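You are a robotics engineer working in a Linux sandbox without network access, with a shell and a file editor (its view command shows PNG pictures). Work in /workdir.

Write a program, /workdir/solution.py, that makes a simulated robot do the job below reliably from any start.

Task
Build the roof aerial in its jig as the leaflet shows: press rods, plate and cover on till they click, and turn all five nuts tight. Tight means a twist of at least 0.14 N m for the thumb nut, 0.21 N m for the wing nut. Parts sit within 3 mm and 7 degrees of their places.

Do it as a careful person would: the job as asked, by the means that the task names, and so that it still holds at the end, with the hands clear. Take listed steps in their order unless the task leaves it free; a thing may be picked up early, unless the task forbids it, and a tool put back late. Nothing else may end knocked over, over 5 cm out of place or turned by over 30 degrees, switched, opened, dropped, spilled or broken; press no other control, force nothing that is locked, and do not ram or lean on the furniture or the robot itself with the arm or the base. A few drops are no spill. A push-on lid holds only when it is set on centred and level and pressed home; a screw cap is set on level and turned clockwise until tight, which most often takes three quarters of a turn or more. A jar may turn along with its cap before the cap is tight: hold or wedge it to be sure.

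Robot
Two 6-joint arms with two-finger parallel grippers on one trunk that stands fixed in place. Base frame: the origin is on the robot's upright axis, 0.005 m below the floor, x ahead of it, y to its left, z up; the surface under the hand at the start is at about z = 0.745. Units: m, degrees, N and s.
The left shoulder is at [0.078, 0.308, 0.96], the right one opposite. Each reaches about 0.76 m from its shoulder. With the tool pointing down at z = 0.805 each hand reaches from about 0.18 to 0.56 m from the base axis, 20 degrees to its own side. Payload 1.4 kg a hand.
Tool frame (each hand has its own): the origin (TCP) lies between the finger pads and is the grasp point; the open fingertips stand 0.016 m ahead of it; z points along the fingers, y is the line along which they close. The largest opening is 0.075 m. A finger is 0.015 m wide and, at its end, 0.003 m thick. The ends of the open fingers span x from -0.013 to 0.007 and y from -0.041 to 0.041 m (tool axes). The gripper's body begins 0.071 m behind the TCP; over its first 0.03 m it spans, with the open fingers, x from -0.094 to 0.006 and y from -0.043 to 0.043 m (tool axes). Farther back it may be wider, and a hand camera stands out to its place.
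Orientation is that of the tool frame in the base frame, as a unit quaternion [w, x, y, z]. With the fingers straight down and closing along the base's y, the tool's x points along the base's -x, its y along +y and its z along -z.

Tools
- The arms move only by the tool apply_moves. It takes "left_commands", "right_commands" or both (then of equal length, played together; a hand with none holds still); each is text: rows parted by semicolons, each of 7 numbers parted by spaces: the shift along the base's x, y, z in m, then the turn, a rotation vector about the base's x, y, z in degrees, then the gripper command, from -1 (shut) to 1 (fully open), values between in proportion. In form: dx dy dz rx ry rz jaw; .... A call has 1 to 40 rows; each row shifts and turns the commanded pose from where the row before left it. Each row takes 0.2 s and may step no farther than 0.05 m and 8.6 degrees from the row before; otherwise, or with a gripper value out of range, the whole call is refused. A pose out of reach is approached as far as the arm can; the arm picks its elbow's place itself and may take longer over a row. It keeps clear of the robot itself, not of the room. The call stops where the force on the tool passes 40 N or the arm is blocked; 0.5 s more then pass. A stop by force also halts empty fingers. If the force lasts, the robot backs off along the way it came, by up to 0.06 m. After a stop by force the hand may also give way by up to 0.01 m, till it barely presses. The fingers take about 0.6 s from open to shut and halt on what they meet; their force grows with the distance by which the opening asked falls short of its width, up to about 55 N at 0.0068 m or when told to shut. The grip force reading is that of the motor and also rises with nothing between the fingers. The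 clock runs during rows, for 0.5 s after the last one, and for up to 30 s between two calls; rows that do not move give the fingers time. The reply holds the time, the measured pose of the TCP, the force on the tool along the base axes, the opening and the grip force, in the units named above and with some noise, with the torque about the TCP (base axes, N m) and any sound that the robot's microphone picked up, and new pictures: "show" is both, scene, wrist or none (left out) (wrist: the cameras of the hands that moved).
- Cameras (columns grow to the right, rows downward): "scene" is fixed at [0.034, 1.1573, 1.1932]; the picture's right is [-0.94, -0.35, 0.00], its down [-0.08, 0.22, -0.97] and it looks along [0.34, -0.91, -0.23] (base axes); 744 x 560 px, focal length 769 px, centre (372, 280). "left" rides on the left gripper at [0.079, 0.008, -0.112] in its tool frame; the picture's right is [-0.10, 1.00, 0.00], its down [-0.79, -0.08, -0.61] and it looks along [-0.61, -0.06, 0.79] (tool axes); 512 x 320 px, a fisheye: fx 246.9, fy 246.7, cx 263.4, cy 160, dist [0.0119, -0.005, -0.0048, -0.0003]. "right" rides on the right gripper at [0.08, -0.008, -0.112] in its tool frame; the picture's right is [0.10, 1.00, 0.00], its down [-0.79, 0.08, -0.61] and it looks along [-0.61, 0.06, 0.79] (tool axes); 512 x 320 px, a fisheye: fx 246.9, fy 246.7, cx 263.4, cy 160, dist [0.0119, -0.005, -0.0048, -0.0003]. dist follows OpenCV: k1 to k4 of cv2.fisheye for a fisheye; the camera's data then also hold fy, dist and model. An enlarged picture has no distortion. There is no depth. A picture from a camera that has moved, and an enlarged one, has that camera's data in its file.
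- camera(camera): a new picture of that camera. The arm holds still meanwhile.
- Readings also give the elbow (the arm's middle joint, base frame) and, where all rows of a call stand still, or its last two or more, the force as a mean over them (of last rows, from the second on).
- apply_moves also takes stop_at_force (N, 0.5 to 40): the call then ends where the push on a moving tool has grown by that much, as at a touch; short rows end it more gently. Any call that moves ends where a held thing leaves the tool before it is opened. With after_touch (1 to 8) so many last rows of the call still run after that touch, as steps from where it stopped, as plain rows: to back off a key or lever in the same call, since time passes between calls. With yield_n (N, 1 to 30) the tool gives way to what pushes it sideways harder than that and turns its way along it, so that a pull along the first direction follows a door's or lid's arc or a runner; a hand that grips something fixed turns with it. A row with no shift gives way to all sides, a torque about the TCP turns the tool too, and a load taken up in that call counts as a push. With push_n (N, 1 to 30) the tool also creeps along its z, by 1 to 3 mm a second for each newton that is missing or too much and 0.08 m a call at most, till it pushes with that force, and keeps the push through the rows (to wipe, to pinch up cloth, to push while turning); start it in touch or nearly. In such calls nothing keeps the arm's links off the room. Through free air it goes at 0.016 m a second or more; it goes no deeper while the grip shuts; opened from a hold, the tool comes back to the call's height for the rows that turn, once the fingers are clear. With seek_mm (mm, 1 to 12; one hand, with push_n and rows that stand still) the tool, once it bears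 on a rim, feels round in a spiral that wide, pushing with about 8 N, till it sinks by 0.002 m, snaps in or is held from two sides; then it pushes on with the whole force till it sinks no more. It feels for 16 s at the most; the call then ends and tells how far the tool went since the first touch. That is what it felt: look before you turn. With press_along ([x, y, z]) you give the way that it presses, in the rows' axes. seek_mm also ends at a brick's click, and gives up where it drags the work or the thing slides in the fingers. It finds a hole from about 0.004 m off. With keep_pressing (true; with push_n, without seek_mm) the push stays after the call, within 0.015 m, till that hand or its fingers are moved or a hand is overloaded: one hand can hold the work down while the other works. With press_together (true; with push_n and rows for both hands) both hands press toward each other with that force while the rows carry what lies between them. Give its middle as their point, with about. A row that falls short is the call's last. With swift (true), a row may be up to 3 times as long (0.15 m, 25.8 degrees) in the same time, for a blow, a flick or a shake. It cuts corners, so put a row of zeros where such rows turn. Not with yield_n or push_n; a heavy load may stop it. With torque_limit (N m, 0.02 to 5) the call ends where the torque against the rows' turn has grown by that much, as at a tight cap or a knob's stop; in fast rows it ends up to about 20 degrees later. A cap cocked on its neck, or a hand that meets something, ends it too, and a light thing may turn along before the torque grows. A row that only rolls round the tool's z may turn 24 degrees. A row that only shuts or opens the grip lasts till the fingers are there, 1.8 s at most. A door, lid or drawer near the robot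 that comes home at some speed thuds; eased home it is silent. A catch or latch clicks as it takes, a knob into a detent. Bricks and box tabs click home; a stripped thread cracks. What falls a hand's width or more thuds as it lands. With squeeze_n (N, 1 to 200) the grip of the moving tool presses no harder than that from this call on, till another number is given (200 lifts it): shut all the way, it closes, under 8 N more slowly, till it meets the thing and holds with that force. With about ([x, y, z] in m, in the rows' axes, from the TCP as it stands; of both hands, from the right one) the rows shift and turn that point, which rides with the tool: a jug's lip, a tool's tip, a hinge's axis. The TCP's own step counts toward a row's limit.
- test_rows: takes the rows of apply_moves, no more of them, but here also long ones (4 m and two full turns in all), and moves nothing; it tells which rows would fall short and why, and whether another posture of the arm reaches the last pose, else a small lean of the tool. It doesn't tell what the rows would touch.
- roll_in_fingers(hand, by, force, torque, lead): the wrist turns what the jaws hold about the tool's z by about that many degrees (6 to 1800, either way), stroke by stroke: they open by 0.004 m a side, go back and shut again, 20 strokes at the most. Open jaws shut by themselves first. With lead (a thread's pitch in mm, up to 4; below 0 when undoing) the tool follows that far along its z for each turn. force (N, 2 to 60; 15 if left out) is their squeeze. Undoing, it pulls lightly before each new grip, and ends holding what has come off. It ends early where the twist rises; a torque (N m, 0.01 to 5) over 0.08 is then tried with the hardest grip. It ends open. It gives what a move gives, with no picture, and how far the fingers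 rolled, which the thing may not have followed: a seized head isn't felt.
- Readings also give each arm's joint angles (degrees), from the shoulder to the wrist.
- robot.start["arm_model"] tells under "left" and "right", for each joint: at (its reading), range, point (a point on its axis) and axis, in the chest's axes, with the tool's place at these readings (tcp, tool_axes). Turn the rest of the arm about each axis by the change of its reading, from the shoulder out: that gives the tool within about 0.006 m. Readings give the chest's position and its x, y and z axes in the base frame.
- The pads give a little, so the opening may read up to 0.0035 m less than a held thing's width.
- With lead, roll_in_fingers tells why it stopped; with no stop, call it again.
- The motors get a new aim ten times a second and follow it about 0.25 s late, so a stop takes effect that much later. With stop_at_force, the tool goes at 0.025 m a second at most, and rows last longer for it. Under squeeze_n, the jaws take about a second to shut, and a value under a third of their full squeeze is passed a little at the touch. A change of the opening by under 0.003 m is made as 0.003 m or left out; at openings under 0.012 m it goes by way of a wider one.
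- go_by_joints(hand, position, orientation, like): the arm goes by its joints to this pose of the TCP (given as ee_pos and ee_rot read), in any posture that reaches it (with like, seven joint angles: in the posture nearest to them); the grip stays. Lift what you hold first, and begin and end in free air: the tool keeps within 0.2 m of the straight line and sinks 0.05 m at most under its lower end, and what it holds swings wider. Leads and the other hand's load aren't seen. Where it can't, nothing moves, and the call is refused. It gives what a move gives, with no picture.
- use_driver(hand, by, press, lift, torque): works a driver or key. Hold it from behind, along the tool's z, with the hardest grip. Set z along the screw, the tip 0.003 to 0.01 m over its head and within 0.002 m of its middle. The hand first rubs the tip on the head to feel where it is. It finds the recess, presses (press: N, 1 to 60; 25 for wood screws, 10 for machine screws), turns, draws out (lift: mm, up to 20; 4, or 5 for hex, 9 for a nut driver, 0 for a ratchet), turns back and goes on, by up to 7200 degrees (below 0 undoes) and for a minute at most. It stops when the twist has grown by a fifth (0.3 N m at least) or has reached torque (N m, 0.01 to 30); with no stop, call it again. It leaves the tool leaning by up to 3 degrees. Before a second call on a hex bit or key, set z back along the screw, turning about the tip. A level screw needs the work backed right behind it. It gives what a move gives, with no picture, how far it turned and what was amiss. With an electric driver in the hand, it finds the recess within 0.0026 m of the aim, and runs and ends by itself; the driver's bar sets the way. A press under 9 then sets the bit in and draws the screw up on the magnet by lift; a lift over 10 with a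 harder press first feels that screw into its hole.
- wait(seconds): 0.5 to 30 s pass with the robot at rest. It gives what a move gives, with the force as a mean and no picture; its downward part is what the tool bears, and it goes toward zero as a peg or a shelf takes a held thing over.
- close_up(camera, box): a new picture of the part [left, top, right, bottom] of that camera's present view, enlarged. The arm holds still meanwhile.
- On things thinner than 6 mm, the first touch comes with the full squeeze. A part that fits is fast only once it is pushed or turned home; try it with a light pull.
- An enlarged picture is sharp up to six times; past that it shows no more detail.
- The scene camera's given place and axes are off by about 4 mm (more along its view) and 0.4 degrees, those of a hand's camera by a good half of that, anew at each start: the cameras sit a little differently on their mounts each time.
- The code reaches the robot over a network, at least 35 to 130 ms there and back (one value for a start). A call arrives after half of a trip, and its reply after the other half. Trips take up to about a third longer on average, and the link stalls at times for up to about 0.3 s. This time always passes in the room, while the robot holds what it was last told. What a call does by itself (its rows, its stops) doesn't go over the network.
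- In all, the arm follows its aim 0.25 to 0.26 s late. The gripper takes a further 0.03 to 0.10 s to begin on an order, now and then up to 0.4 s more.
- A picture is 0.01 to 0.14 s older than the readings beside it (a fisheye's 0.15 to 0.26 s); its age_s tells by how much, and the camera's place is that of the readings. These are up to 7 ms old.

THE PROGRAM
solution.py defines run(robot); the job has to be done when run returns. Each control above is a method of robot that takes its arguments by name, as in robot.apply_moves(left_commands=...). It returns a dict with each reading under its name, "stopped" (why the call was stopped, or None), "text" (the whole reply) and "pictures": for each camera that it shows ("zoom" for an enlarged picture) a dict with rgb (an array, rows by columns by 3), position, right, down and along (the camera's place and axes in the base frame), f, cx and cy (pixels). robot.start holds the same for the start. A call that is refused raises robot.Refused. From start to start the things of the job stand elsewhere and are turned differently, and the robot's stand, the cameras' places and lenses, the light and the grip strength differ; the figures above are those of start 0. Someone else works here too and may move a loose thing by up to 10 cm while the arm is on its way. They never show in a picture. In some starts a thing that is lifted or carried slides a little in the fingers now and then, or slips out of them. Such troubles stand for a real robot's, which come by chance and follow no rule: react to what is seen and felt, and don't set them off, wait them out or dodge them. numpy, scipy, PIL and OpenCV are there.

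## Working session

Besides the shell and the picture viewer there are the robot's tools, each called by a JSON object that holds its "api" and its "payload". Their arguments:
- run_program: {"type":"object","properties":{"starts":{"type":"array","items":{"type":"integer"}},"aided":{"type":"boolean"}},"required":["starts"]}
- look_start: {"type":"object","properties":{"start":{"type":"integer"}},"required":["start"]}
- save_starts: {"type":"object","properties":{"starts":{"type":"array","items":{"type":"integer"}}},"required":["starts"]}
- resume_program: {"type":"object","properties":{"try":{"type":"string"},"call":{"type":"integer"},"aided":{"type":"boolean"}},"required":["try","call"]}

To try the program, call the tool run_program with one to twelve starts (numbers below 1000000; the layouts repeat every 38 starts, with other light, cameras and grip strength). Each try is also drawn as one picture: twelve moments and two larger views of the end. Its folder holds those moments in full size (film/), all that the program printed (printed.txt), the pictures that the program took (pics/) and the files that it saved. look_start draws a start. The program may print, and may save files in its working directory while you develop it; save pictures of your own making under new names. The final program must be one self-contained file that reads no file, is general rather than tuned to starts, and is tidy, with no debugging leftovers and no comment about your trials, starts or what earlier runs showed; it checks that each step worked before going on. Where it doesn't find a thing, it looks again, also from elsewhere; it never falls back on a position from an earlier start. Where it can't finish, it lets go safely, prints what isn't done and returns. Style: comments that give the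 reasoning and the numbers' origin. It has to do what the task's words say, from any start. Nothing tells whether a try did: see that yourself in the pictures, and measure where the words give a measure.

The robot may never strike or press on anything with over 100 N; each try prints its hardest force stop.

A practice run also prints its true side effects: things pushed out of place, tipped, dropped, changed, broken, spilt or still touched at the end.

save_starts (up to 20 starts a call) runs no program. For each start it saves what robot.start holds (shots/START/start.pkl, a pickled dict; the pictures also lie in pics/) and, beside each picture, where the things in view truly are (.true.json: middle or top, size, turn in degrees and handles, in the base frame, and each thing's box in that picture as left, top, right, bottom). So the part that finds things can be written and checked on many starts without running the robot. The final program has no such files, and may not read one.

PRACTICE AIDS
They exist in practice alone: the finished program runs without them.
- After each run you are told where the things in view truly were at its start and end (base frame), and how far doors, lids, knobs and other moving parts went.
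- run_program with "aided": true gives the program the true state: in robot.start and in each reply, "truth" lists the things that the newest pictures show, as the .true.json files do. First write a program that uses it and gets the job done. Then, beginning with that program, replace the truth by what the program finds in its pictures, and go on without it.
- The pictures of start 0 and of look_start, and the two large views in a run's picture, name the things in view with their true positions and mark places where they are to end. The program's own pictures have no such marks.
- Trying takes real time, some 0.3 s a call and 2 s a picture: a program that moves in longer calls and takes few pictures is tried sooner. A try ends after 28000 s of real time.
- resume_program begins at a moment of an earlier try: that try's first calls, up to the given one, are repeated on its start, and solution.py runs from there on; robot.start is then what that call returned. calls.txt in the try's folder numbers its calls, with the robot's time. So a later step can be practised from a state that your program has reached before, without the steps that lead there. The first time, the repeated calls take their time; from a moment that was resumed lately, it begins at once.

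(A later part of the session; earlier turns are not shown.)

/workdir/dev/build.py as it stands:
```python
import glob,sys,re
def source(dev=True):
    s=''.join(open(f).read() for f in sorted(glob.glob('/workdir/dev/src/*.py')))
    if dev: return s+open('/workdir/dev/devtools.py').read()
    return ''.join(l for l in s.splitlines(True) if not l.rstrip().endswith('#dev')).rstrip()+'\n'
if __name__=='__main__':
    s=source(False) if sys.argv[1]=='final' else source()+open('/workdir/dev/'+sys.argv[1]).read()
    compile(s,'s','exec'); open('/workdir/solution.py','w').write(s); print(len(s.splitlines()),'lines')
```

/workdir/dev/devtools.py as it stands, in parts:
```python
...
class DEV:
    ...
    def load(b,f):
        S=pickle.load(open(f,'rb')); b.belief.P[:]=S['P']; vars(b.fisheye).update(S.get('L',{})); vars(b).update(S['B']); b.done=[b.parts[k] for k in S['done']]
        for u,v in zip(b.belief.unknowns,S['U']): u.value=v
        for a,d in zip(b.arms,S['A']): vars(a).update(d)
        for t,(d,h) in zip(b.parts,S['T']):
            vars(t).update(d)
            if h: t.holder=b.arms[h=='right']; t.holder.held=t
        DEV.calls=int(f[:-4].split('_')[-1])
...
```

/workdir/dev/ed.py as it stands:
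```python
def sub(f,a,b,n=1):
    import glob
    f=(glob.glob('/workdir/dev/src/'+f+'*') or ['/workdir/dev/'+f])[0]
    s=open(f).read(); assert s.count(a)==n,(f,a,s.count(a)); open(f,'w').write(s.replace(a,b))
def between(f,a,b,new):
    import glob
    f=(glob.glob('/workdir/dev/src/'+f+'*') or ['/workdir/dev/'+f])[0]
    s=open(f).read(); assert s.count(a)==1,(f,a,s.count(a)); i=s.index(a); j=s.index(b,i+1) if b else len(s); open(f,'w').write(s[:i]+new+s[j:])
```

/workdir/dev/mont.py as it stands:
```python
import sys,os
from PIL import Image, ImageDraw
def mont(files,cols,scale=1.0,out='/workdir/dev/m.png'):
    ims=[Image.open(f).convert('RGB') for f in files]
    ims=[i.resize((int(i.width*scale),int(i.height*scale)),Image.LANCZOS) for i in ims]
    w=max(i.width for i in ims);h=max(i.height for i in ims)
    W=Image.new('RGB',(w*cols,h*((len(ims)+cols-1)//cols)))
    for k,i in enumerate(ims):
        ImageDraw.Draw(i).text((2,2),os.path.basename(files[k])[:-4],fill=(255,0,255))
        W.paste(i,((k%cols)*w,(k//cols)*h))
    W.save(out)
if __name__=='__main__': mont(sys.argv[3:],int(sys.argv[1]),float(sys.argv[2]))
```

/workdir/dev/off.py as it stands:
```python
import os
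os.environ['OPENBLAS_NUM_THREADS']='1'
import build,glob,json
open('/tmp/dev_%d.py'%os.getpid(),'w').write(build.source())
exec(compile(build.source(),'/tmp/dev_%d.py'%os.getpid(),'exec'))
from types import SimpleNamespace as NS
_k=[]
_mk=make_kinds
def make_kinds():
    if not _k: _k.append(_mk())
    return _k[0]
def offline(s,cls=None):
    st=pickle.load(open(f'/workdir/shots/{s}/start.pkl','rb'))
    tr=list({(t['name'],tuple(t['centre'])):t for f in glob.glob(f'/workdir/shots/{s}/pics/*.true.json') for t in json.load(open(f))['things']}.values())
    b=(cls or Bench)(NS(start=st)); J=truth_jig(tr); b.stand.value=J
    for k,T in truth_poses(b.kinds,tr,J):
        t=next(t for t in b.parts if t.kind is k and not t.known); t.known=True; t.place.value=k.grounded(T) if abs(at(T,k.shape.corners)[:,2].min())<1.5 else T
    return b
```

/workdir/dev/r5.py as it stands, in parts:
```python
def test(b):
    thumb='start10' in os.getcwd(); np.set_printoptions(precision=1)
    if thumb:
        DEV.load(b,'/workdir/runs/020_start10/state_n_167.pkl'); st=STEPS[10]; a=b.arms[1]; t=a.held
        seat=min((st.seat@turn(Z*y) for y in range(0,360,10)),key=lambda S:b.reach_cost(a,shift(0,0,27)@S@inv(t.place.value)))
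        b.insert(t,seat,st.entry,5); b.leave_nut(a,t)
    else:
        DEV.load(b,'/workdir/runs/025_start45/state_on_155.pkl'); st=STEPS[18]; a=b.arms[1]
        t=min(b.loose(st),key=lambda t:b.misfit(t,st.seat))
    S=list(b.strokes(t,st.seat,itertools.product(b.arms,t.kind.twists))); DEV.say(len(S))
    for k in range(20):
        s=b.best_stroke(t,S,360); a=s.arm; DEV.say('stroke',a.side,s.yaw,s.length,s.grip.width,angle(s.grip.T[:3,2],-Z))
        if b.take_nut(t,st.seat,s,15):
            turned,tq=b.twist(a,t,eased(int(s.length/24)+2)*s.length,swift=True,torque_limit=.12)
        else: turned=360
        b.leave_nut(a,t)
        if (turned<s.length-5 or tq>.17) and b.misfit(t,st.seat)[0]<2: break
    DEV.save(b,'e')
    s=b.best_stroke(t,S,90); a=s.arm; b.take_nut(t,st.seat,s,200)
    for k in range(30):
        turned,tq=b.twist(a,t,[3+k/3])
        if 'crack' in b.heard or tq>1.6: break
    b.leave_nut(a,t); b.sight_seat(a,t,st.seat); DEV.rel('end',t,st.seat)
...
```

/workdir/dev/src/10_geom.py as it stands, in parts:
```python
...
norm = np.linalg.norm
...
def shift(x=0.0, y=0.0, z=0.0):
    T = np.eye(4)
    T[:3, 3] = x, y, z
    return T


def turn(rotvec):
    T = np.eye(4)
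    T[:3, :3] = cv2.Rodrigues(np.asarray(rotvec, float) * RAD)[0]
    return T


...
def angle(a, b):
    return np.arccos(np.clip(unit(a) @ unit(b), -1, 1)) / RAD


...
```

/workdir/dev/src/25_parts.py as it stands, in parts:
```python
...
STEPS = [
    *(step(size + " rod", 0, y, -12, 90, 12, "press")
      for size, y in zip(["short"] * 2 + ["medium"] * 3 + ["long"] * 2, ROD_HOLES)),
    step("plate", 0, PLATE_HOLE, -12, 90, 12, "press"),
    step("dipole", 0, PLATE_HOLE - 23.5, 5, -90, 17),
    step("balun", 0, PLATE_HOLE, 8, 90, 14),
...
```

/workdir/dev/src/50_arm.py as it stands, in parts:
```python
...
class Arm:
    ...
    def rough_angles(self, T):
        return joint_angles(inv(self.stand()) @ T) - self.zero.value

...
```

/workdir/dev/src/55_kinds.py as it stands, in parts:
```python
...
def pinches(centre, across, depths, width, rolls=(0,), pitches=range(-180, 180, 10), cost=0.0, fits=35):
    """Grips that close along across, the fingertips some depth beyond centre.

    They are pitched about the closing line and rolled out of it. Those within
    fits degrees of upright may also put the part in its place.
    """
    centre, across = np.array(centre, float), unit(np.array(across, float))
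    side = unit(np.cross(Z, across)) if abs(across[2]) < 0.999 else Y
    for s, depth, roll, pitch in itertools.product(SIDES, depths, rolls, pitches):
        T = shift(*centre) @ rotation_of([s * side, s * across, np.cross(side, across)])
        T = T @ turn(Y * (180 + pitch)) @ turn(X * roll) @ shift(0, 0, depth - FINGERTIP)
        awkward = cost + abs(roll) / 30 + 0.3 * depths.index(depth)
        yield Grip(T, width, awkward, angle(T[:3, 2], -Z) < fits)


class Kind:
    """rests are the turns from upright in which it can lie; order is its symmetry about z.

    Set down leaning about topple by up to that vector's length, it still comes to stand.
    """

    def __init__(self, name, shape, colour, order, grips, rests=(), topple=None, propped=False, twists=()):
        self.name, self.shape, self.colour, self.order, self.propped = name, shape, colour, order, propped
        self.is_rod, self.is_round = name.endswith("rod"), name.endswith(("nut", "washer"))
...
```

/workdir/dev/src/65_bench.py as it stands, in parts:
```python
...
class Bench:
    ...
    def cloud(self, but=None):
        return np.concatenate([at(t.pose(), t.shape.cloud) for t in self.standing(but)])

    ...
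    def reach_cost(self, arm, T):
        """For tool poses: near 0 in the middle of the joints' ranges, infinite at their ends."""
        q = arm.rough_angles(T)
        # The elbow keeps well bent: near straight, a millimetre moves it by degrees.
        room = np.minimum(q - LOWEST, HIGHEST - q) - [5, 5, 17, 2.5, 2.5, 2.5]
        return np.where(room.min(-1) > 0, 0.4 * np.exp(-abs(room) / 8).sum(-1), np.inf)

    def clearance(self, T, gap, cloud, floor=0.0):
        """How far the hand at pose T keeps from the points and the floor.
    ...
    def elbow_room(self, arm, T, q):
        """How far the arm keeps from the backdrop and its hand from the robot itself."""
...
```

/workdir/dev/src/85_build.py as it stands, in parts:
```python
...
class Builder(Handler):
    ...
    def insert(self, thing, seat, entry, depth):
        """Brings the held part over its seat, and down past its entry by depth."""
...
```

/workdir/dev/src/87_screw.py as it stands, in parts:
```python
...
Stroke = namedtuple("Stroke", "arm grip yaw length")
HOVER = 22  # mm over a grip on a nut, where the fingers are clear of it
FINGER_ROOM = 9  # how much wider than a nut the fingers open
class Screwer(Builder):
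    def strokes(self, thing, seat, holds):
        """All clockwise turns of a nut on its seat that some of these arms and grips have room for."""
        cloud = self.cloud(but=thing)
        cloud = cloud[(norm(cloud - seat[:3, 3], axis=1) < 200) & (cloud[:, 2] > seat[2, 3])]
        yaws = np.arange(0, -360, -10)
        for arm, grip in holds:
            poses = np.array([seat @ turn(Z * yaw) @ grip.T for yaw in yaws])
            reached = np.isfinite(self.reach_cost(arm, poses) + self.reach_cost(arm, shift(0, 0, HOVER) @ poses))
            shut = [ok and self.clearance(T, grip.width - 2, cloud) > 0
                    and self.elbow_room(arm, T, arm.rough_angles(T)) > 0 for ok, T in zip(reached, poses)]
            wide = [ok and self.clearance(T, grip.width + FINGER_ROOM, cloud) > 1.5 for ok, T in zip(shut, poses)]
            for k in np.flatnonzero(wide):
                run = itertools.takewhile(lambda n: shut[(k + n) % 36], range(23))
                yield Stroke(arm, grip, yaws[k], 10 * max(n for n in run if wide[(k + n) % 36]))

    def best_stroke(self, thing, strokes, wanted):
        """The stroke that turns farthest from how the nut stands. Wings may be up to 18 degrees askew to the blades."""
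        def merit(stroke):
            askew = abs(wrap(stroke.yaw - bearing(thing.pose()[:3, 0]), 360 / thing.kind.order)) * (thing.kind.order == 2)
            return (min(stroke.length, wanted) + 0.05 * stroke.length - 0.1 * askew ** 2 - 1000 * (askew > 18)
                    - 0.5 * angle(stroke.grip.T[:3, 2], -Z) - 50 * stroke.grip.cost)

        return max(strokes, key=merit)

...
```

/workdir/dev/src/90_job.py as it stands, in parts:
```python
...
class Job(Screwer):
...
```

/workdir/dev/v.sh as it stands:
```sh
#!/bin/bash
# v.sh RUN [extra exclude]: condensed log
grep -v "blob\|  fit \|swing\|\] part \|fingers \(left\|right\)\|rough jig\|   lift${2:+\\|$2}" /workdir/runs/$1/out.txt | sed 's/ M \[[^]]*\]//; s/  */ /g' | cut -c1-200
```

```bash
cd /workdir/runs; ../dev/v.sh 028_start10 "settle 0" 
```

```text
[171 233s w17] seen [-2.3 -2.2 15.8 0.1 0.1 -0.4] F [0.8, 0.0, 0.3] gap 20.5
[175 237s w21] settle 4 [-0.3 0.1 0.3]
[176 239s w29] sink 6 [-0.2 0.1 5.7 0. 0.1 -0. ] F [0.6, -0.8, 1.9] gap 20.5
[178 242s w41] 0
[178 242s w41] Traceback (most recent call last):
 File "solution.py", line 2184, in run
 try: test(Job(Spy(robot)))
 ~~~~^^^^^^^^^^^^^^^^^
 File "solution.py", line 2169, in test
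 s=b.best_stroke(t,S,360); a=s.arm; DEV.say('stroke',a.side,s.yaw,s.length,s.grip.width,angle(s.grip.T[:3,2],-Z))
 File "solution.py", line 1988, in best_stroke
 return max(strokes, key=merit)
ValueError: max() iterable argument is empty
```

```bash
cd /workdir/dev; cat >> off.py <<'EOF'
def loaded(f):
    f=glob.glob('/workdir/runs/'+f)[0]; b=Job(NS(start=pickle.load(open('/workdir/shots/0/start.pkl','rb')))); DEV.load(b,f); return b
EOF
cat > /tmp/t.py <<'EOF'
import sys; sys.path.insert(0,'/workdir/dev')
from off import *
b=loaded('020_start10/state_n_167.pkl'); st=STEPS[10]; a=b.arms[1]; t=a.held; print(len(t.kind.twists))
g=t.kind.twists[5]; cloud=b.cloud(t)
for y in range(0,360,30):
    T=st.seat@turn(Z*y)@g.T; print(y,a.rough_angles(T),b.reach_cost(a,T),b.clearance(T,20,cloud),b.clearance(T,31,cloud),b.elbow_room(a,T,a.rough_angles(T)))
EOF
python3 /tmp/t.py; grep -n -A3 '"thumb nut", thumb' src/55_kinds.py
```

```text
20
0 [  26.2  134.8   13.3 -147.7   -6.   -68.3] inf -148.07708056010884 -148.07708056010884 -130.76361168461352
30 [  26.   134.    13.3 -144.4   -6.3  -98.7] inf -148.07708056010884 -148.07708056010884 -123.68699484158623
60 [  26.7  133.3   13.3 -141.3   -5.4 -128.1] inf -148.07708056010884 -148.07708056010884 -117.26693285085688
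90 [  28.2  132.8   13.3 -139.3   -3.5 -156.6] inf -148.07708056010884 -148.07708056010884 -113.03043050687238
120 [  30.   132.6   13.3 -138.7   -1.1  175.3] inf -148.07708056010884 -148.07708056010884 -111.8597117355488
150 [  31.7  132.9   13.3 -139.7    1.2  147.1] inf -148.07708056010884 -148.07708056010884 -113.98142205608706
180 [  33.   133.4   13.3 -142.1    2.9  118.4] inf -148.07708056010884 -148.07708056010884 -118.97798349564141
210 [  33.5  134.2   13.3 -145.3    3.5   88.8] inf -148.07708056010884 -148.07708056010884 -125.77259912156029
240 [  33.   134.9   13.3 -148.6    2.8   58.2] inf -148.07708056010884 -148.07708056010884 -132.67548423630805
270 [  31.5  135.5   13.3 -151.     0.8   26.8] inf -148.07708056010884 -148.07708056010884 -137.68087668651626
300 [  29.4  135.6   13.3 -151.7   -1.8   -5.2] inf -148.07708056010884 -148.07708056010884 -139.13648899458667
330 [  27.5  135.4   13.3 -150.5   -4.4  -37. ] inf -148.07708056010884 -148.07708056010884 -136.52787674920035
88:        Kind("thumb nut", thumb_nut_shape(), YELLOW, 24,
89-             [pinches((0, 0, 11.5), level(a), (3,), 22.4) for a in range(0, 180, 30)],
90-             twists=[pinches((0, 0, 14.5), X, (3.5,), 22.4, pitches=leans)]),
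91-        Kind("cover", cover_shape(), GREY, 2, [pinches((0, 0, 20), X, (8,), 50, rolls[:5])]),
```

```bash
cd /workdir/dev; sed -i 's/T = T @ turn(Y \* (180 + pitch)) @ turn(X \* roll)/T = T @ turn(Y * pitch) @ turn(X * roll)/' src/55_kinds.py; cat >> /tmp/t.py <<'EOF'
t0=time.time(); S=list(b.strokes(t,st.seat,itertools.product(b.arms,t.kind.twists))); print(len(S),time.time()-t0); t.holder=None; s=b.best_stroke(t,S,360); print(s.arm.side,s.yaw,s.length,angle(s.grip.T[:3,2],-Z),time.time()-t0)
EOF
python3 /tmp/t.py | tail -8; python3 build.py r5.py
```

```text
180 [  25.8   40.2   82.6   61.3   -5.  -113.1] 0.35942173059430427 2.0768587552224305 -0.6102783012404137 168.01005791589813
210 [ 25.6  42.7  78.3  60.5  -5.3 -82.8] 0.029266909507499952 1.4959747363483145 -0.9573444659791097 143.169833682924
240 [ 26.3  45.2  74.1  60.   -4.3 -53.5] 0.021707695687426164 2.865085570166319 2.865085570166319 128.3969213167116
270 [ 27.7  46.9  71.   59.8  -2.4 -24.9] 0.02227136091477272 6.615283465859923 8.370755089069768 132.2338575009507
300 [29.5 47.4 70.1 59.7  0.   3.2] 0.02263954077005019 2.4943459708898272 2.4943459708898272 128.3969213167116
330 [31.2 46.5 71.7 59.8  2.4 31.4] 0.022045237236946735 0.968798051952734 -0.682614453591518 143.16983368292398
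156 0.2992594242095947
right -60 60 0.00011459665254114654 0.30231332778930664
2185 lines
```

{"api": "resume_program", "payload": {"try": "020_start10", "call": 167, "aided": true}}

```text
start 10: the program ran to its end; ended at 458 s after 188 calls; force stops 0; side effects: none; picture: runs/029_start10/film.png
truly, at the start (base frame, m): dipole loop middle [0.436, -0.426, 0.775], turned -87.0 degrees; balun board middle [0.535, 0.163, 0.776], turned 3.0 degrees; reflector grid middle [0.44, -0.505, 0.817], turned 93.0 degrees; nylon washer middle [0.344, -0.244, 0.771], turned -87.0 degrees; mast saddle middle [0.636, -0.374, 0.766], turned -107.0 degrees; mast strap middle [0.57, -0.291, 0.778], turned -87.0 degrees; short director rod middle [0.305, 0.325, 0.772], turned -87.0 degrees; short director rod middle [0.479, 0.26, 0.772], turned -87.0 degrees; medium director rod middle [0.309, 0.249, 0.772], turned -87.0 degrees; medium director rod middle [0.477, 0.298, 0.772], turned -87.0 degrees; medium director rod middle [0.254, 0.413, 0.758], turned 66.0 degrees; long director rod middle [0.307, 0.287, 0.772], turned -87.0 degrees; long director rod middle [0.457, 0.419, 0.761], turned 93.0 degrees; terminal plate middle [0.29, 0.13, 0.776], turned 51.0 degrees; thumb nut middle [0.356, -0.072, 0.767], turned 95.0 degrees; thumb nut middle [0.318, -0.086, 0.767], turned -138.0 degrees
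truly, at the end (base frame, m): dipole loop middle [0.417, -0.113, 0.814], turned -87.0 degrees; balun board middle [0.415, -0.09, 0.82], turned -87.0 degrees; reflector grid middle [0.44, -0.505, 0.817], turned 93.0 degrees; nylon washer middle [0.344, -0.244, 0.771], turned -87.0 degrees; mast saddle middle [0.636, -0.374, 0.766], turned -107.0 degrees; mast strap middle [0.57, -0.291, 0.778], turned -87.0 degrees; short director rod middle [0.305, 0.325, 0.772], turned -87.0 degrees; short director rod middle [0.479, 0.26, 0.772], turned -87.0 degrees; medium director rod middle [0.309, 0.249, 0.772], turned -87.0 degrees; medium director rod middle [0.477, 0.298, 0.772], turned -87.0 degrees; medium director rod middle [0.254, 0.413, 0.758], turned 66.0 degrees; long director rod middle [0.307, 0.287, 0.772], turned -87.0 degrees; long director rod middle [0.457, 0.42, 0.761], turned 93.0 degrees; terminal plate middle [0.416, -0.09, 0.81], turned 94.0 degrees; thumb nut middle [0.356, -0.072, 0.767], turned 95.0 degrees; thumb nut middle [0.437, -0.089, 0.826], turned 100.0 degrees
```

```bash
cd /workdir/runs; ../dev/v.sh 029_start10 "settle 0" 
```

```text
[171 232s w17] seen [-1.1 -0.4 16.3 -0.3 -0.1 -0.3] F [-2.0, -2.2, 0.2] gap 20.5
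[173 235s w20] settle 2 [-0.4 0.1 1.1]
[174 237s w29] sink 6 [-0.3 0.4 5.7 0.2 0.2 0.1] F [0.6, -0.7, 1.0] gap 20.5
[176 239s w34] 154
[176 239s w34] stroke right -60 60 22.4 0.0
[178 242s w37] nut [-0.1 -0.3 5.9 0.7 -0.6 29.2]
[179 244s w38] settle 1 [-1. -1. 1.6]
[180 245s w39] down [-1. -1.1 -0.1] [-0.8, -0.6, 0.2]
[182 248s w59] twist 60.0 60.01 [ 2. 1.2 -1.5] [1.8, 0.6, 0.7] [0.05, -0.02, 0.04] 20.3
[184 251s w64] stroke right -60 60 22.4 0.0
[186 252s w67] nut [ -0.1 -0.2 5.9 1.2 -0.6 -32.5]
[187 254s w68] down [-0.5 -0.1 1.6] [-2.1, -1.4, -0.5]
[189 258s w88] twist 60.0 59.67 [ 2. 0.6 -1.3] [3.8, 2.4, 3.3] [-0.05, 0.02, 0.06] 21.1
[191 260s w93] stroke right -60 60 22.4 0.0
[193 262s w96] nut [ -0.1 -0.3 5.8 1.8 -0. -91.2]
[194 263s w97] settle 1 [-0.7 -0.8 -1.1]
[195 264s w98] down [-0.5 -0.8 1.3] [-3.0, -1.1, -0.8]
[197 268s w122] twist 60.0 59.75 [ 0.5 0.4 -1.1] [3.9, 2.0, 3.1] [-0.08, 0.04, 0.06] 20.3
[199 270s w127] stroke right -60 60 22.4 0.0
[201 272s w129] nut [ -0.1 -0.2 5.8 2.2 1.2 -150.7]
[202 274s w131] down [-0.2 -0.5 1.3] [-3.3, -1.8, -0.6]
[204 277s w149] twist 60.0 59.85 [ 2. 0.8 -0.7] [2.7, 2.2, 3.8] [-0.02, 0.02, 0.07] 20.9
[206 279s w154] stroke right -60 60 22.4 0.0
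[208 281s w156] nut [ -0.1 -0.2 5.7 -1.6 -2.2 150.3]
[209 283s w157] down [0.6 0. 0.4] [-0.5, 0.2, -0.9]
[211 286s w175] twist 60.0 59.89 [-0.1 0.4 -2. ] [-0.2, 1.3, 0.9] [-0.06, -0.02, 0.07] 20.3
[213 289s w179] stroke right -60 60 22.4 0.0
[215 290s w181] nut [-0. -0.2 5.7 -0.3 -2.3 92.2]
[216 292s w183] down [-1.3 -1. -0.5] [-2.2, -0.7, -0.7]
[218 295s w196] twist 60.0 59.81 [ 0.5 -0.3 -1. ] [-0.5, 0.4, 1.0] [0.01, -0.05, 0.05] 21.1
[220 298s w201] stroke right -60 60 22.4 0.0
[222 299s w203] nut [-0.1 -0.3 5.6 0.9 -2.1 31.1]
[223 301s w205] down [-0.6 -0.9 0.3] [-0.6, 0.8, -0.1]
[225 305s w222] twist 60.0 59.55 [-0.1 0.2 -1.8] [2.6, 1.8, 3.6] [-0.01, 0.0, 0.04] 20.3
[227 307s w226] stroke right -60 60 22.4 0.0
[229 309s w229] nut [ -0.1 -0.3 5.5 1.8 -1.5 -27.4]
[230 311s w230] down [-0.5 -0.5 -0.2] [0.5, 0.2, 0.1]
[232 314s w247] twist 60.0 59.82 [ 1.8 0.6 -1. ] [2.1, 1.7, 3.3] [0.01, 0.0, 0.07] 21.1
[234 316s w253] stroke right -60 60 22.4 0.0
[236 318s w255] nut [ -0. -0.3 5.4 2.6 -0.4 -87.3]
[237 320s w256] down [-0.8 -0.3 -0.1] [-2.4, -1.1, 0.5]
[239 323s w274] twist 60.0 60.05 [ 2.5 -0.3 -2. ] [3.2, 2.4, 3.9] [-0.05, 0.03, 0.08] 20.3
[241 326s w280] stroke right -60 60 22.4 0.0
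[243 327s w283] nut [ -0.1 -0.3 5.4 3.1 1.1 -148.1]
[244 329s w284] down [ 0.6 -0.2 -0.2] [0.6, 0.5, 0.7]
[246 332s w302] twist 60.0 59.52 [ 2.1 0.5 -1.4] [2.6, 0.6, 3.1] [-0.03, -0.02, 0.04] 21.1
[248 335s w307] stroke right -60 60 22.4 0.0
[250 336s w310] nut [ -0.1 -0.2 5.3 -2.2 -2.7 152.1]
[251 338s w311] down [-0.2 -0.3 -1.2] [3.9, 2.2, -0.1]
[253 342s w330] twist 60.0 59.57 [ 0.3 1. -2. ] [2.1, 0.7, 3.2] [0.06, -0.01, 0.06] 20.3
[255 344s w337] stroke right -60 60 22.4 0.0
[257 346s w340] nut [-0.2 -0.2 5.1 -0.5 -2.8 92. ]
[258 348s w341] down [-1.5 -0.4 -4.1] [3.8, 2.1, -0.1]
[260 351s w360] twist 60.0 59.72 [ 0.3 0.6 -1.5] [-0.8, 0.3, 0.6] [0.1, 0.02, 0.06] 21.1
[262 353s w364] stroke right -60 60 22.4 0.0
[264 355s w366] nut [-0.1 -0.3 5.1 0.9 -2.5 31.3]
[265 357s w367] down [ 0.3 -0.4 -0.7] [-0.1, -0.2, -0.9]
[267 361s w392] twist 60.0 59.79 [ 1.3 0.1 -1.5] [2.0, 1.1, 2.7] [0.01, 0.01, 0.01] 20.5
[269 364s w396] stroke right -60 60 22.4 0.0
[271 365s w399] nut [ -0.1 -0.3 5. 2.1 -1.7 -28.2]
[272 367s w400] down [-1.5 -1. -1.8] [-0.4, -0.1, -0.3]
[274 370s w419] twist 60.0 59.71 [ 1.1 0.5 -0.8] [3.0, 2.1, 2.9] [-0.04, 0.02, 0.06] 20.5
[276 373s w427] stroke right -60 60 22.4 0.0
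[278 375s w429] nut [ -0.1 -0.2 4.9 2.9 -0.4 -87.5]
[279 376s w430] down [-0.6 -1. -0.3] [0.1, 0.4, -0.6]
[281 380s w448] twist 60.0 59.79 [ 0.9 0.3 -0.8] [1.9, 0.5, 2.7] [-0.03, 0.04, 0.08] 21.2
[283 382s w456] stroke right -60 60 22.4 0.0
[285 384s w459] nut [ -0.1 -0.3 4.9 3.3 1.3 -148.2]
[286 386s w460] down [-0.2 -0.5 -1. ] [1.3, 0.8, 0.5]
[288 389s w477] twist 60.0 59.72 [ 0.9 0.1 -0.8] [2.1, -0.2, 4.9] [-0.01, -0.01, 0.04] 20.3
[290 392s w482] stroke right -60 60 22.4 0.0
[292 393s w484] nut [ -0. -0.3 4.7 -2.3 -2.9 152.6]
[293 395s w485] down [-0.5 -0.6 -1.7] [2.8, 2.7, 0.1]
[295 398s w502] twist 60.0 59.67 [ 1.5 0.5 -1.3] [-0.1, 0.0, 3.0] [0.04, 0.01, 0.1] 20.9
[297 400s w507] stroke right -60 60 22.4 0.0
[299 402s w510] nut [ 0. -0.3 4.6 -0.5 -3. 92.9]
[300 404s w511] down [-0.4 -0.3 -0. ] [-2.1, -1.9, -0.2]
[302 407s w530] twist 60.0 59.52 [ 0.2 0.1 -1.6] [0.2, 0.1, 3.4] [0.03, 0.03, 0.05] 20.3
[304 410s w535] stroke right -60 60 22.4 0.0
[306 411s w537] nut [-0. -0.3 4.5 1. -2.6 33.6]
[307 413s w538] down [-2.4 -1. -1.5] [-2.8, -1.1, -1.1]
[309 417s w556] twist 60.0 59.78 [ 2.5 0.7 -1.1] [4.0, 1.5, 4.6] [-0.03, -0.02, 0.05] 21.1
[311 419s w561] stroke right -60 60 22.4 0.0
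[313 421s w563] nut [ -0. -0.3 4.4 2.2 -1.8 -26.1]
[314 422s w565] down [-2.2 -1.9 -3.4] [2.2, 1.5, 0.2]
[316 426s w583] twist 60.0 59.62 [ 1.4 -0.3 -1.4] [3.3, 1.1, 3.2] [-0.08, -0.02, 0.02] 20.5
[320 430s w593] nut [ 0. -0.3 4.3 3. -0.5 -86.3]
[321 432s w595] down [-0.8 -0.7 -2.6] [0.7, 0.4, -0.9]
[323 434s w605] twist 3.0 2.93 [ 0.1 0. -0.5] [-0.3, 0.2, 4.1] [-0.02, 0.05, 0.05] 20.5
[324 434s w611] twist 3.33 3.31 [ 0.1 -0.1 0. ] [2.4, 0.7, 5.5] [-0.04, 0.07, 0.05] 20.5
[325 435s w617] twist 3.67 3.39 [-0.3 0.3 -0.3] [0.5, -0.6, 2.5] [-0.02, 0.08, 0.06] 20.5
[326 436s w623] twist 4.0 3.84 [-0.1 0. 0.4] [3.9, 1.0, 3.1] [0.0, 0.11, 0.06] 20.5
[327 437s w629] twist 4.33 4.18 [ 0.3 0. -0.1] [2.7, 2.3, 3.1] [-0.1, 0.06, 0.03] 20.5
[328 438s w634] twist 4.67 4.49 [ 0. -0.2 -0.2] [-0.8, -0.2, 0.3] [-0.06, 0.0, 0.01] 20.5
[329 438s w640] twist 5.0 4.71 [-0. 0.2 0.2] [2.4, 1.2, 4.7] [-0.09, 0.05, 0.08] 20.5
[330 439s w646] twist 5.33 5.39 [-0.1 -0. 0. ] [1.4, 0.8, 3.7] [-0.14, 0.1, 0.06] 20.5
[331 440s w651] twist 5.67 5.27 [ 0.1 -0.1 0.1] [2.9, 2.3, 4.0] [-0.13, 0.1, 0.07] 20.5
[332 441s w657] twist 6.0 5.98 [-0.1 -0. 0.2] [2.6, 2.7, 2.7] [-0.16, 0.13, 0.09] 20.5
[333 441s w662] twist 6.33 6.12 [-0.1 -0.2 -0.4] [-0.4, 0.3, 0.2] [0.16, 0.01, 0.05] 20.5
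[334 442s w667] twist 6.67 6.05 [ 0.3 -0.2 -0.2] [1.6, 0.0, 4.0] [-0.11, 0.08, 0.06] 20.5
[335 443s w673] twist 7.0 6.48 [0.1 0.1 0.1] [2.5, 1.3, 3.3] [0.01, 0.08, 0.04] 20.5
[336 444s w679] twist 7.33 7.32 [-0.1 0. 0.2] [3.7, 0.9, 2.8] [-0.05, 0.11, 0.08] 20.5
[337 444s w685] twist 7.67 7.54 [-0.2 0.2 0.2] [3.6, 2.0, 3.5] [-0.07, 0.1, 0.02] 20.5
[338 445s w690] twist 8.0 7.96 [-0.2 -0.4 -0.1] [-0.3, 0.0, 0.7] [0.06, 0.01, 0.03] 20.5
[339 446s w696] twist 8.33 8.06 [0.3 0.1 0. ] [2.7, 1.8, 3.3] [-0.05, 0.08, 0.08] 20.3
[340 447s w700] twist 8.67 8.58 [-0.1 0.1 0.3] [2.6, 1.6, 4.8] [-0.1, 0.09, 0.03] 20.3
[341 448s w706] twist 9.0 8.98 [-0. -0.3 -0.1] [2.8, 1.5, 4.5] [-0.08, 0.15, 0.06] 20.3
[342 448s w713] twist 9.33 9.17 [-0.4 -0.3 -0.3] [0.2, 0.1, 1.6] [-0.01, 0.04, 0.06] 20.3
[343 449s w718] twist 9.67 4.52 [-0.4 0.1 0.3] [3.1, 0.8, 5.4] [-0.09, 0.09, 0.08] 20.3
[344 450s w723] twist 10.0 0.22 [-0.9 0.7 0.7] [1.7, -0.1, 4.8] [0.05, 0.13, -0.02] 20.3
[345 451s w728] twist 10.33 -0.01 [-0.9 -0.4 0.1] [1.5, -1.5, 5.5] [0.06, 0.11, 0.0] 20.3
[346 452s w733] twist 10.67 -0.18 [-0.6 -0.1 0.7] [4.4, 0.4, 3.3] [0.14, 0.15, 0.01] 20.3
[347 452s w738] twist 11.0 -0.07 [-0.2 -0.1 0.2] [4.1, 0.3, 3.2] [0.11, 0.1, 0.01] 20.3
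[348 453s w744] twist 11.33 -0.16 [-0.5 -0.1 -0.2] [4.0, -1.0, 4.6] [0.05, 0.23, 0.03] 20.3
[349 454s w749] twist 11.67 -0.24 [-0. -0.1 0.2] [4.7, 1.0, 4.4] [0.07, 0.36, 0.1] 20.3
[350 455s w755] twist 12.0 -0.23 [ 0.2 -0.1 0.1] [5.9, 0.9, 3.5] [0.03, 0.39, 0.02] 20.5
[351 456s w762] twist 12.33 -0.31 [ 0.1 -0.1 0.2] [6.1, -1.0, 2.8] [0.12, 0.41, 0.01] 20.5
[352 456s w768] twist 12.67 -0.33 [-0. -0.2 -0.2] [5.4, -0.7, 3.7] [0.07, 0.42, 0.03] 20.5
[355 458s w782] end [ 0.6 0.3 2.7 -2.3 -2.7 151.8]
```

```bash
cd /workdir/runs/029_start10; grep " fit " out.txt | tail -16 | sed 's/  */ /g'; python3 ../../dev/mont.py 3 0.9 f0313*thumb* f0313*balun* f0355*thumb*
```

```text
[306 411s w537] fit 81 r jig sc 0.77 len 114 d [ 0.4 -0.8 0.4] [-0. -0. 0.1] sur 2.05
[306 411s w537] fit 82 r plate sc 0.81 len 309 d [ 0.1 0.1 -0.3] [-0.2 -0.1 0. ] sur 0.87
[306 411s w537] fit 83 r balun sc 0.75 len 232 d [-0.5 0.1 -0. ] [ 0.3 -0.3 0.2] sur 2.57
[306 411s w537] fit 84 r thumb nut sc 0.79 len 138 d [0. 0. 0.1] [0. 0. 0.3] sur 0.21
[313 421s w563] fit 85 r jig sc 0.76 len 112 d [-0.1 -0.2 0.4] [-0. 0. 0.1] sur 1.55
[313 421s w563] fit 86 r plate sc 0.8 len 306 d [ 0.1 0.2 -0.4] [-0.2 -0.1 0.2] sur 1.45
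[313 421s w563] fit 87 r balun sc 0.73 len 228 d [-0.5 0.1 -0.1] [ 0.2 -0.2 0.3] sur 2.65
[313 421s w563] fit 88 r thumb nut sc 0.79 len 139 d [-0. 0.1 0. ] [ 0. -0. 0.1] sur 0.27
[320 430s w593] fit 89 r jig sc 0.77 len 119 d [ 0.2 -0.5 0.3] [-0. -0. 0.] sur 1.28
[320 430s w593] fit 90 r plate sc 0.8 len 308 d [ 0.1 0.1 -0.3] [-0.2 -0.1 -0. ] sur 0.89
[320 430s w593] fit 91 r balun sc 0.74 len 226 d [-0.6 0.2 -0.2] [ 0.3 -0. -0.3] sur 3.23
[320 430s w593] fit 92 r thumb nut sc 0.78 len 139 d [ 0.1 -0.1 -0. ] [ 0. -0. -0.6] sur 0.45
[355 458s w782] fit 93 r jig sc 0.7 len 96 d [-0.7 0.3 0.3] [ 0. 0. -0.] sur 1.65
[355 458s w782] fit 94 r plate sc 0.81 len 262 d [-0.2 -0.2 0.4] [-0.3 0.2 -0.1] sur 1.74
[355 458s w782] fit 95 r balun sc 0.78 len 205 d [-0.3 0.5 0.6] [-0.9 0.4 -0.5] sur 3.32
[355 458s w782] fit 96 r thumb nut sc 0.77 len 149 d [ 0.4 1.6 -0.1] [-0.2 0.1 0.3] sur 2.52
```

View /workdir/dev/m.png

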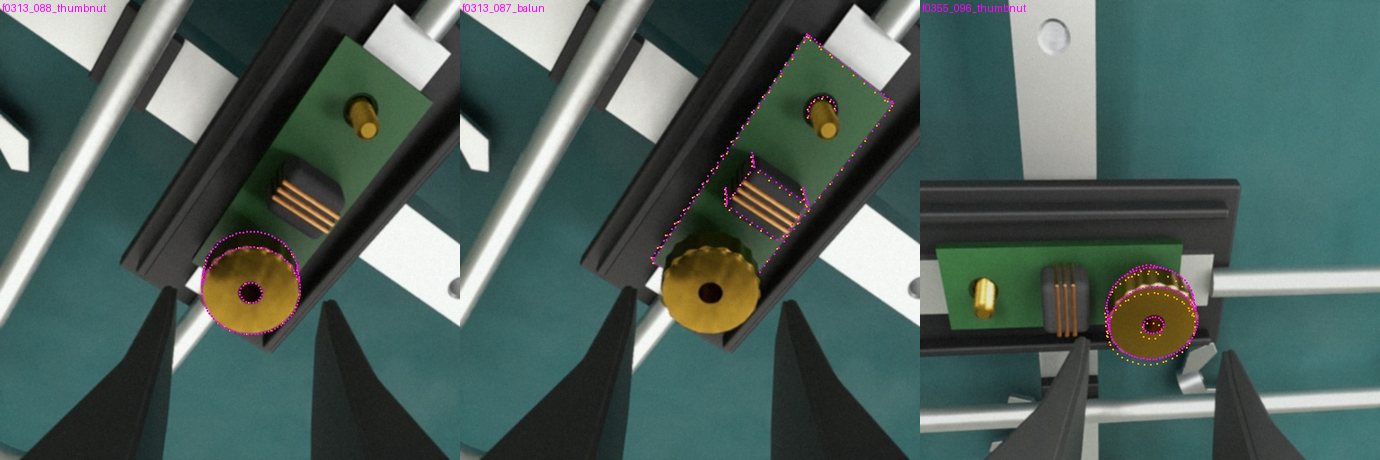

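```bash
cd /workdir/dev; cat > /tmp/e.py <<'EOF'
import sys; sys.path.insert(0,'/workdir/dev')
from ed import *
sub('55_',"twists=[pinches((0, 0, 14.5), X, (3.5,), 22.4, pitches=leans)]),","twists=[map(by_corner, pinches((0, 0, 12), X, (0,), 22.4, pitches=leans))]),")
sub('55_',"class Kind:",'''def by_corner(grip):
    """The grip shifted so that a leaning blade bears near its lowest corner."""
    return grip._replace(T=grip.T @ shift(np.clip(15 * grip.T[2, 0], -5, 3.5)))


class Kind:''')
between('87_',"    def strokes(","    def best_stroke(",'''    def strokes(self, thing, seat):
        """All clockwise turns of a nut on its seat that the arms have room for."""
        cloud = self.cloud(but=thing)
        # The fingertips pass over what is low, or rest on it, as on the balun's core.
        cloud = cloud[(norm(cloud - seat[:3, 3], axis=1) < 200) & (cloud[:, 2] > seat[2, 3] + 13)]
        yaws = np.arange(0, -360, -10)
        for arm, grip in itertools.product(self.arms, thing.kind.twists):
            poses = np.array([seat @ turn(Z * yaw) @ grip.T for yaw in yaws])
            costs = self.reach_cost(arm, poses) + self.reach_cost(arm, shift(0, 0, HOVER) @ poses)
            free = [np.isfinite(cost) and self.clearance(T, grip.width + FINGER_ROOM, cloud) > 2
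                    and self.elbow_room(arm, T, arm.rough_angles(T)) > 0 for cost, T in zip(costs, poses)]
            for k in np.flatnonzero(free):
                yield Stroke(arm, grip, yaws[k], 10 * (np.argmin(np.roll(free, -k)) - 1))

''')
EOF
python3 /tmp/e.py; sed -i 's/,itertools.product(b.arms,t.kind.twists)))/))/' r5.py /tmp/t.py;  python3 /tmp/t.py | tail -2; sed -i 's/for k in range(30):/for k in range(16):/; s/\[3+k\/3\]/[4+k\/2]/' r5.py; python3 build.py r5.py
```

```text
500 0.2983734607696533
right -310 230 0.00011459665254114654 0.32657551765441895
2189 lines
```

```bash
cd /workdir/dev; wc -l src/*; cat r5.py; cat src/87_screw.py; cat src/90_job.py
```

```text
   88 src/10_geom.py
  148 src/20_shape.py
  140 src/25_parts.py
  125 src/30_view.py
   92 src/40_belief.py
  301 src/50_arm.py
  114 src/55_kinds.py
  112 src/60_sight.py
  225 src/65_bench.py
  145 src/70_plan.py
  232 src/75_survey.py
  129 src/80_handle.py
  108 src/85_build.py
   71 src/87_screw.py
   45 src/90_job.py
 2075 total
def test(b):
    thumb='start10' in os.getcwd(); np.set_printoptions(precision=1)
    if thumb:
        DEV.load(b,'/workdir/runs/020_start10/state_n_167.pkl'); st=STEPS[10]; a=b.arms[1]; t=a.held
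        seat=min((st.seat@turn(Z*y) for y in range(0,360,10)),key=lambda S:b.reach_cost(a,shift(0,0,27)@S@inv(t.place.value)))
        b.insert(t,seat,st.entry,5); b.leave_nut(a,t)
    else:
        DEV.load(b,'/workdir/runs/025_start45/state_on_155.pkl'); st=STEPS[18]; a=b.arms[1]
        t=min(b.loose(st),key=lambda t:b.misfit(t,st.seat))
    S=list(b.strokes(t,st.seat)); DEV.say(len(S))
    for k in range(20):
        s=b.best_stroke(t,S,360); a=s.arm; DEV.say('stroke',a.side,s.yaw,s.length,s.grip.width,angle(s.grip.T[:3,2],-Z))
        if b.take_nut(t,st.seat,s,15):
            turned,tq=b.twist(a,t,eased(int(s.length/24)+2)*s.length,swift=True,torque_limit=.12)
        else: turned=360
        b.leave_nut(a,t)
        if (turned<s.length-5 or tq>.17) and b.misfit(t,st.seat)[0]<2: break
    DEV.save(b,'e')
    s=b.best_stroke(t,S,90); a=s.arm; b.take_nut(t,st.seat,s,200)
    for k in range(16):
        turned,tq=b.twist(a,t,[4+k/2])
        if 'crack' in b.heard or tq>1.6: break
    b.leave_nut(a,t); b.sight_seat(a,t,st.seat); DEV.rel('end',t,st.seat)
def run(robot):
    DEV.out=open('out.txt','w')
    import traceback
    try: test(Job(Spy(robot)))
    except Exception: DEV.say(traceback.format_exc())

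# ----------------------------------------------------------------------------
# Turning the nuts
# ----------------------------------------------------------------------------

Stroke = namedtuple("Stroke", "arm grip yaw length")
HOVER = 22  # mm over a grip on a nut, where the fingers are clear of it
FINGER_ROOM = 9  # how much wider than a nut the fingers open


class Screwer(Builder):
    def strokes(self, thing, seat):
        """All clockwise turns of a nut on its seat that the arms have room for."""
        cloud = self.cloud(but=thing)
        # The fingertips pass over what is low, or rest on it, as on the balun's core.
        cloud = cloud[(norm(cloud - seat[:3, 3], axis=1) < 200) & (cloud[:, 2] > seat[2, 3] + 13)]
        yaws = np.arange(0, -360, -10)
        for arm, grip in itertools.product(self.arms, thing.kind.twists):
            poses = np.array([seat @ turn(Z * yaw) @ grip.T for yaw in yaws])
            costs = self.reach_cost(arm, poses) + self.reach_cost(arm, shift(0, 0, HOVER) @ poses)
            free = [np.isfinite(cost) and self.clearance(T, grip.width + FINGER_ROOM, cloud) > 2
                    and self.elbow_room(arm, T, arm.rough_angles(T)) > 0 for cost, T in zip(costs, poses)]
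            for k in np.flatnonzero(free):
                yield Stroke(arm, grip, yaws[k], 10 * (np.argmin(np.roll(free, -k)) - 1))

    def best_stroke(self, thing, strokes, wanted):
        """The stroke that turns farthest from how the nut stands. Wings may be up to 18 degrees askew to the blades."""
        def merit(stroke):
            askew = abs(wrap(stroke.yaw - bearing(thing.pose()[:3, 0]), 360 / thing.kind.order)) * (thing.kind.order == 2)
            return (min(stroke.length, wanted) + 0.05 * stroke.length - 0.1 * askew ** 2 - 1000 * (askew > 18)
                    - 0.5 * angle(stroke.grip.T[:3, 2], -Z) - 50 * stroke.grip.cost)

        return max(strokes, key=merit)

    def take_nut(self, thing, seat, stroke, squeeze):
        """Grips the nut on its stud for a stroke; tells whether the fingers found it."""
        arm = stroke.arm

        def tool(height):
            P = thing.pose()
            return shift(*P[:2, 3], max(P[2, 3], seat[2, 3]) + height) @ turn(Z * stroke.yaw) @ stroke.grip.T

        arm.opening = stroke.grip.width + FINGER_ROOM
        self.travel(arm, tool(HOVER - 8))
        self.sight_seat(arm, thing, seat)
        DEV.rel("nut", thing, seat)  #dev
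        arm.settle(tool(10), 2.5, 6, tries=2)
        arm.glide(tool(0), pace=6, touching=True)
        DEV.say("    down", at(arm.pose(), Z * 16) - at(tool(0), Z * 16), arm.reply[arm.side + "_wrist_force"])  #dev
        arm.jaws(0, squeeze_n=squeeze)
        return -4.5 < arm.gap - stroke.grip.width < 3

    def twist(self, arm, thing, angles, **options):
        """Turns the hand about the nut's axis; returns how far it got and the torque that it then bears."""
        T, axis = arm.pose(), thing.pose()[:3, 3]
        # The aerial weighs under 3 N and lies loose in the jig, so the hand keeps it down.
        arm.bear_down([shift(0, 0, -a / 360) @ turn_about(axis, Z * -a) @ T for a in angles],
                      [3] * len(angles), at(inv(T), axis), **options)
        turned = (-rotvec(arm.pose() @ inv(T))[2] + 20) % 360 - 20
        thing.place.reset(thing.place.estimate() @ turn(Z * -turned) @ shift(0, 0, -turned / 400), about(0, 0))
        DEV.say("    twist", angles[-1], turned, at(arm.pose() @ inv(T), axis) - axis, arm.reply[arm.side + "_wrist_force"], arm.reply[arm.side + "_ft_torque"], arm.gap)  #dev
        return turned, arm.reply[arm.side + "_ft_torque"][2]

    def leave_nut(self, arm, thing):
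        if thing.holder:
            self.let_go(thing, FINGER_ROOM / 2)
        else:
            arm.jaws(arm.gap + FINGER_ROOM + 1)
        arm.glide(shift(0, 0, HOVER) @ arm.pose(), touching=True)
        thing.place.loosen([0.2, 0.2, 0.3, 0.3, 0.3, 8])


# ----------------------------------------------------------------------------
# The job
# ----------------------------------------------------------------------------

class Job(Screwer):
    def loose(self, step):
        return [t for t in self.parts if t.kind.name == step.kind and t.known and not t.fitted]

    def seats(self, step):
        """The poses in which the hand may let go of a step's part."""
        kind = self.kinds[step.kind]
        seat = shift(0, 0, step.entry if step.finish == "screw" else 2) @ step.seat
        return [seat @ turn(Z * a) for a in range(0, 360, 15)] if kind.is_round else kind.alike(seat)

    def fetch(self, step):
        """Gets a part for the step into a grip that can seat it; returns it and its seat."""
        things, seats = self.loose(step), self.seats(step)
        for _ in range(6):
            (_, move), thing = min(((Planner(self, t, seats).next_move(), t) for t in things), key=lambda plan: plan[0][0])
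            if not move:
                raise GiveUp("no grip reaches the " + step.kind)
            things = [thing]
            if not thing.holder:
                self.pick(thing, move)
            if move.final:
                return thing, min(seats, key=lambda S: norm(rotvec(inv(move.target @ move.grip.T) @ S @ inv(thing.place.value))))
            self.set_down(thing, move.target)
        raise Mishap("it doesn't come to lie handily")

    def do_step(self, step):
        thing, seat = self.fetch(step)
        if step.finish == "screw":
            DEV.save(self, "n")  #dev
            return
        arm, seat = thing.holder, shift(0, 0, -2) @ seat
        self.heard.clear()
        self.insert(thing, seat, step.entry, step.entry - 1.5)
        self.withdraw(arm, thing, seat)
        if step.finish == "press":
            self.withdraw(self.press(thing), thing, seat)
        thing.fitted = True
        DEV.say("DONE", step.kind, self.misfit(thing, seat))  #dev
        DEV.save(self, "r")  #dev
```

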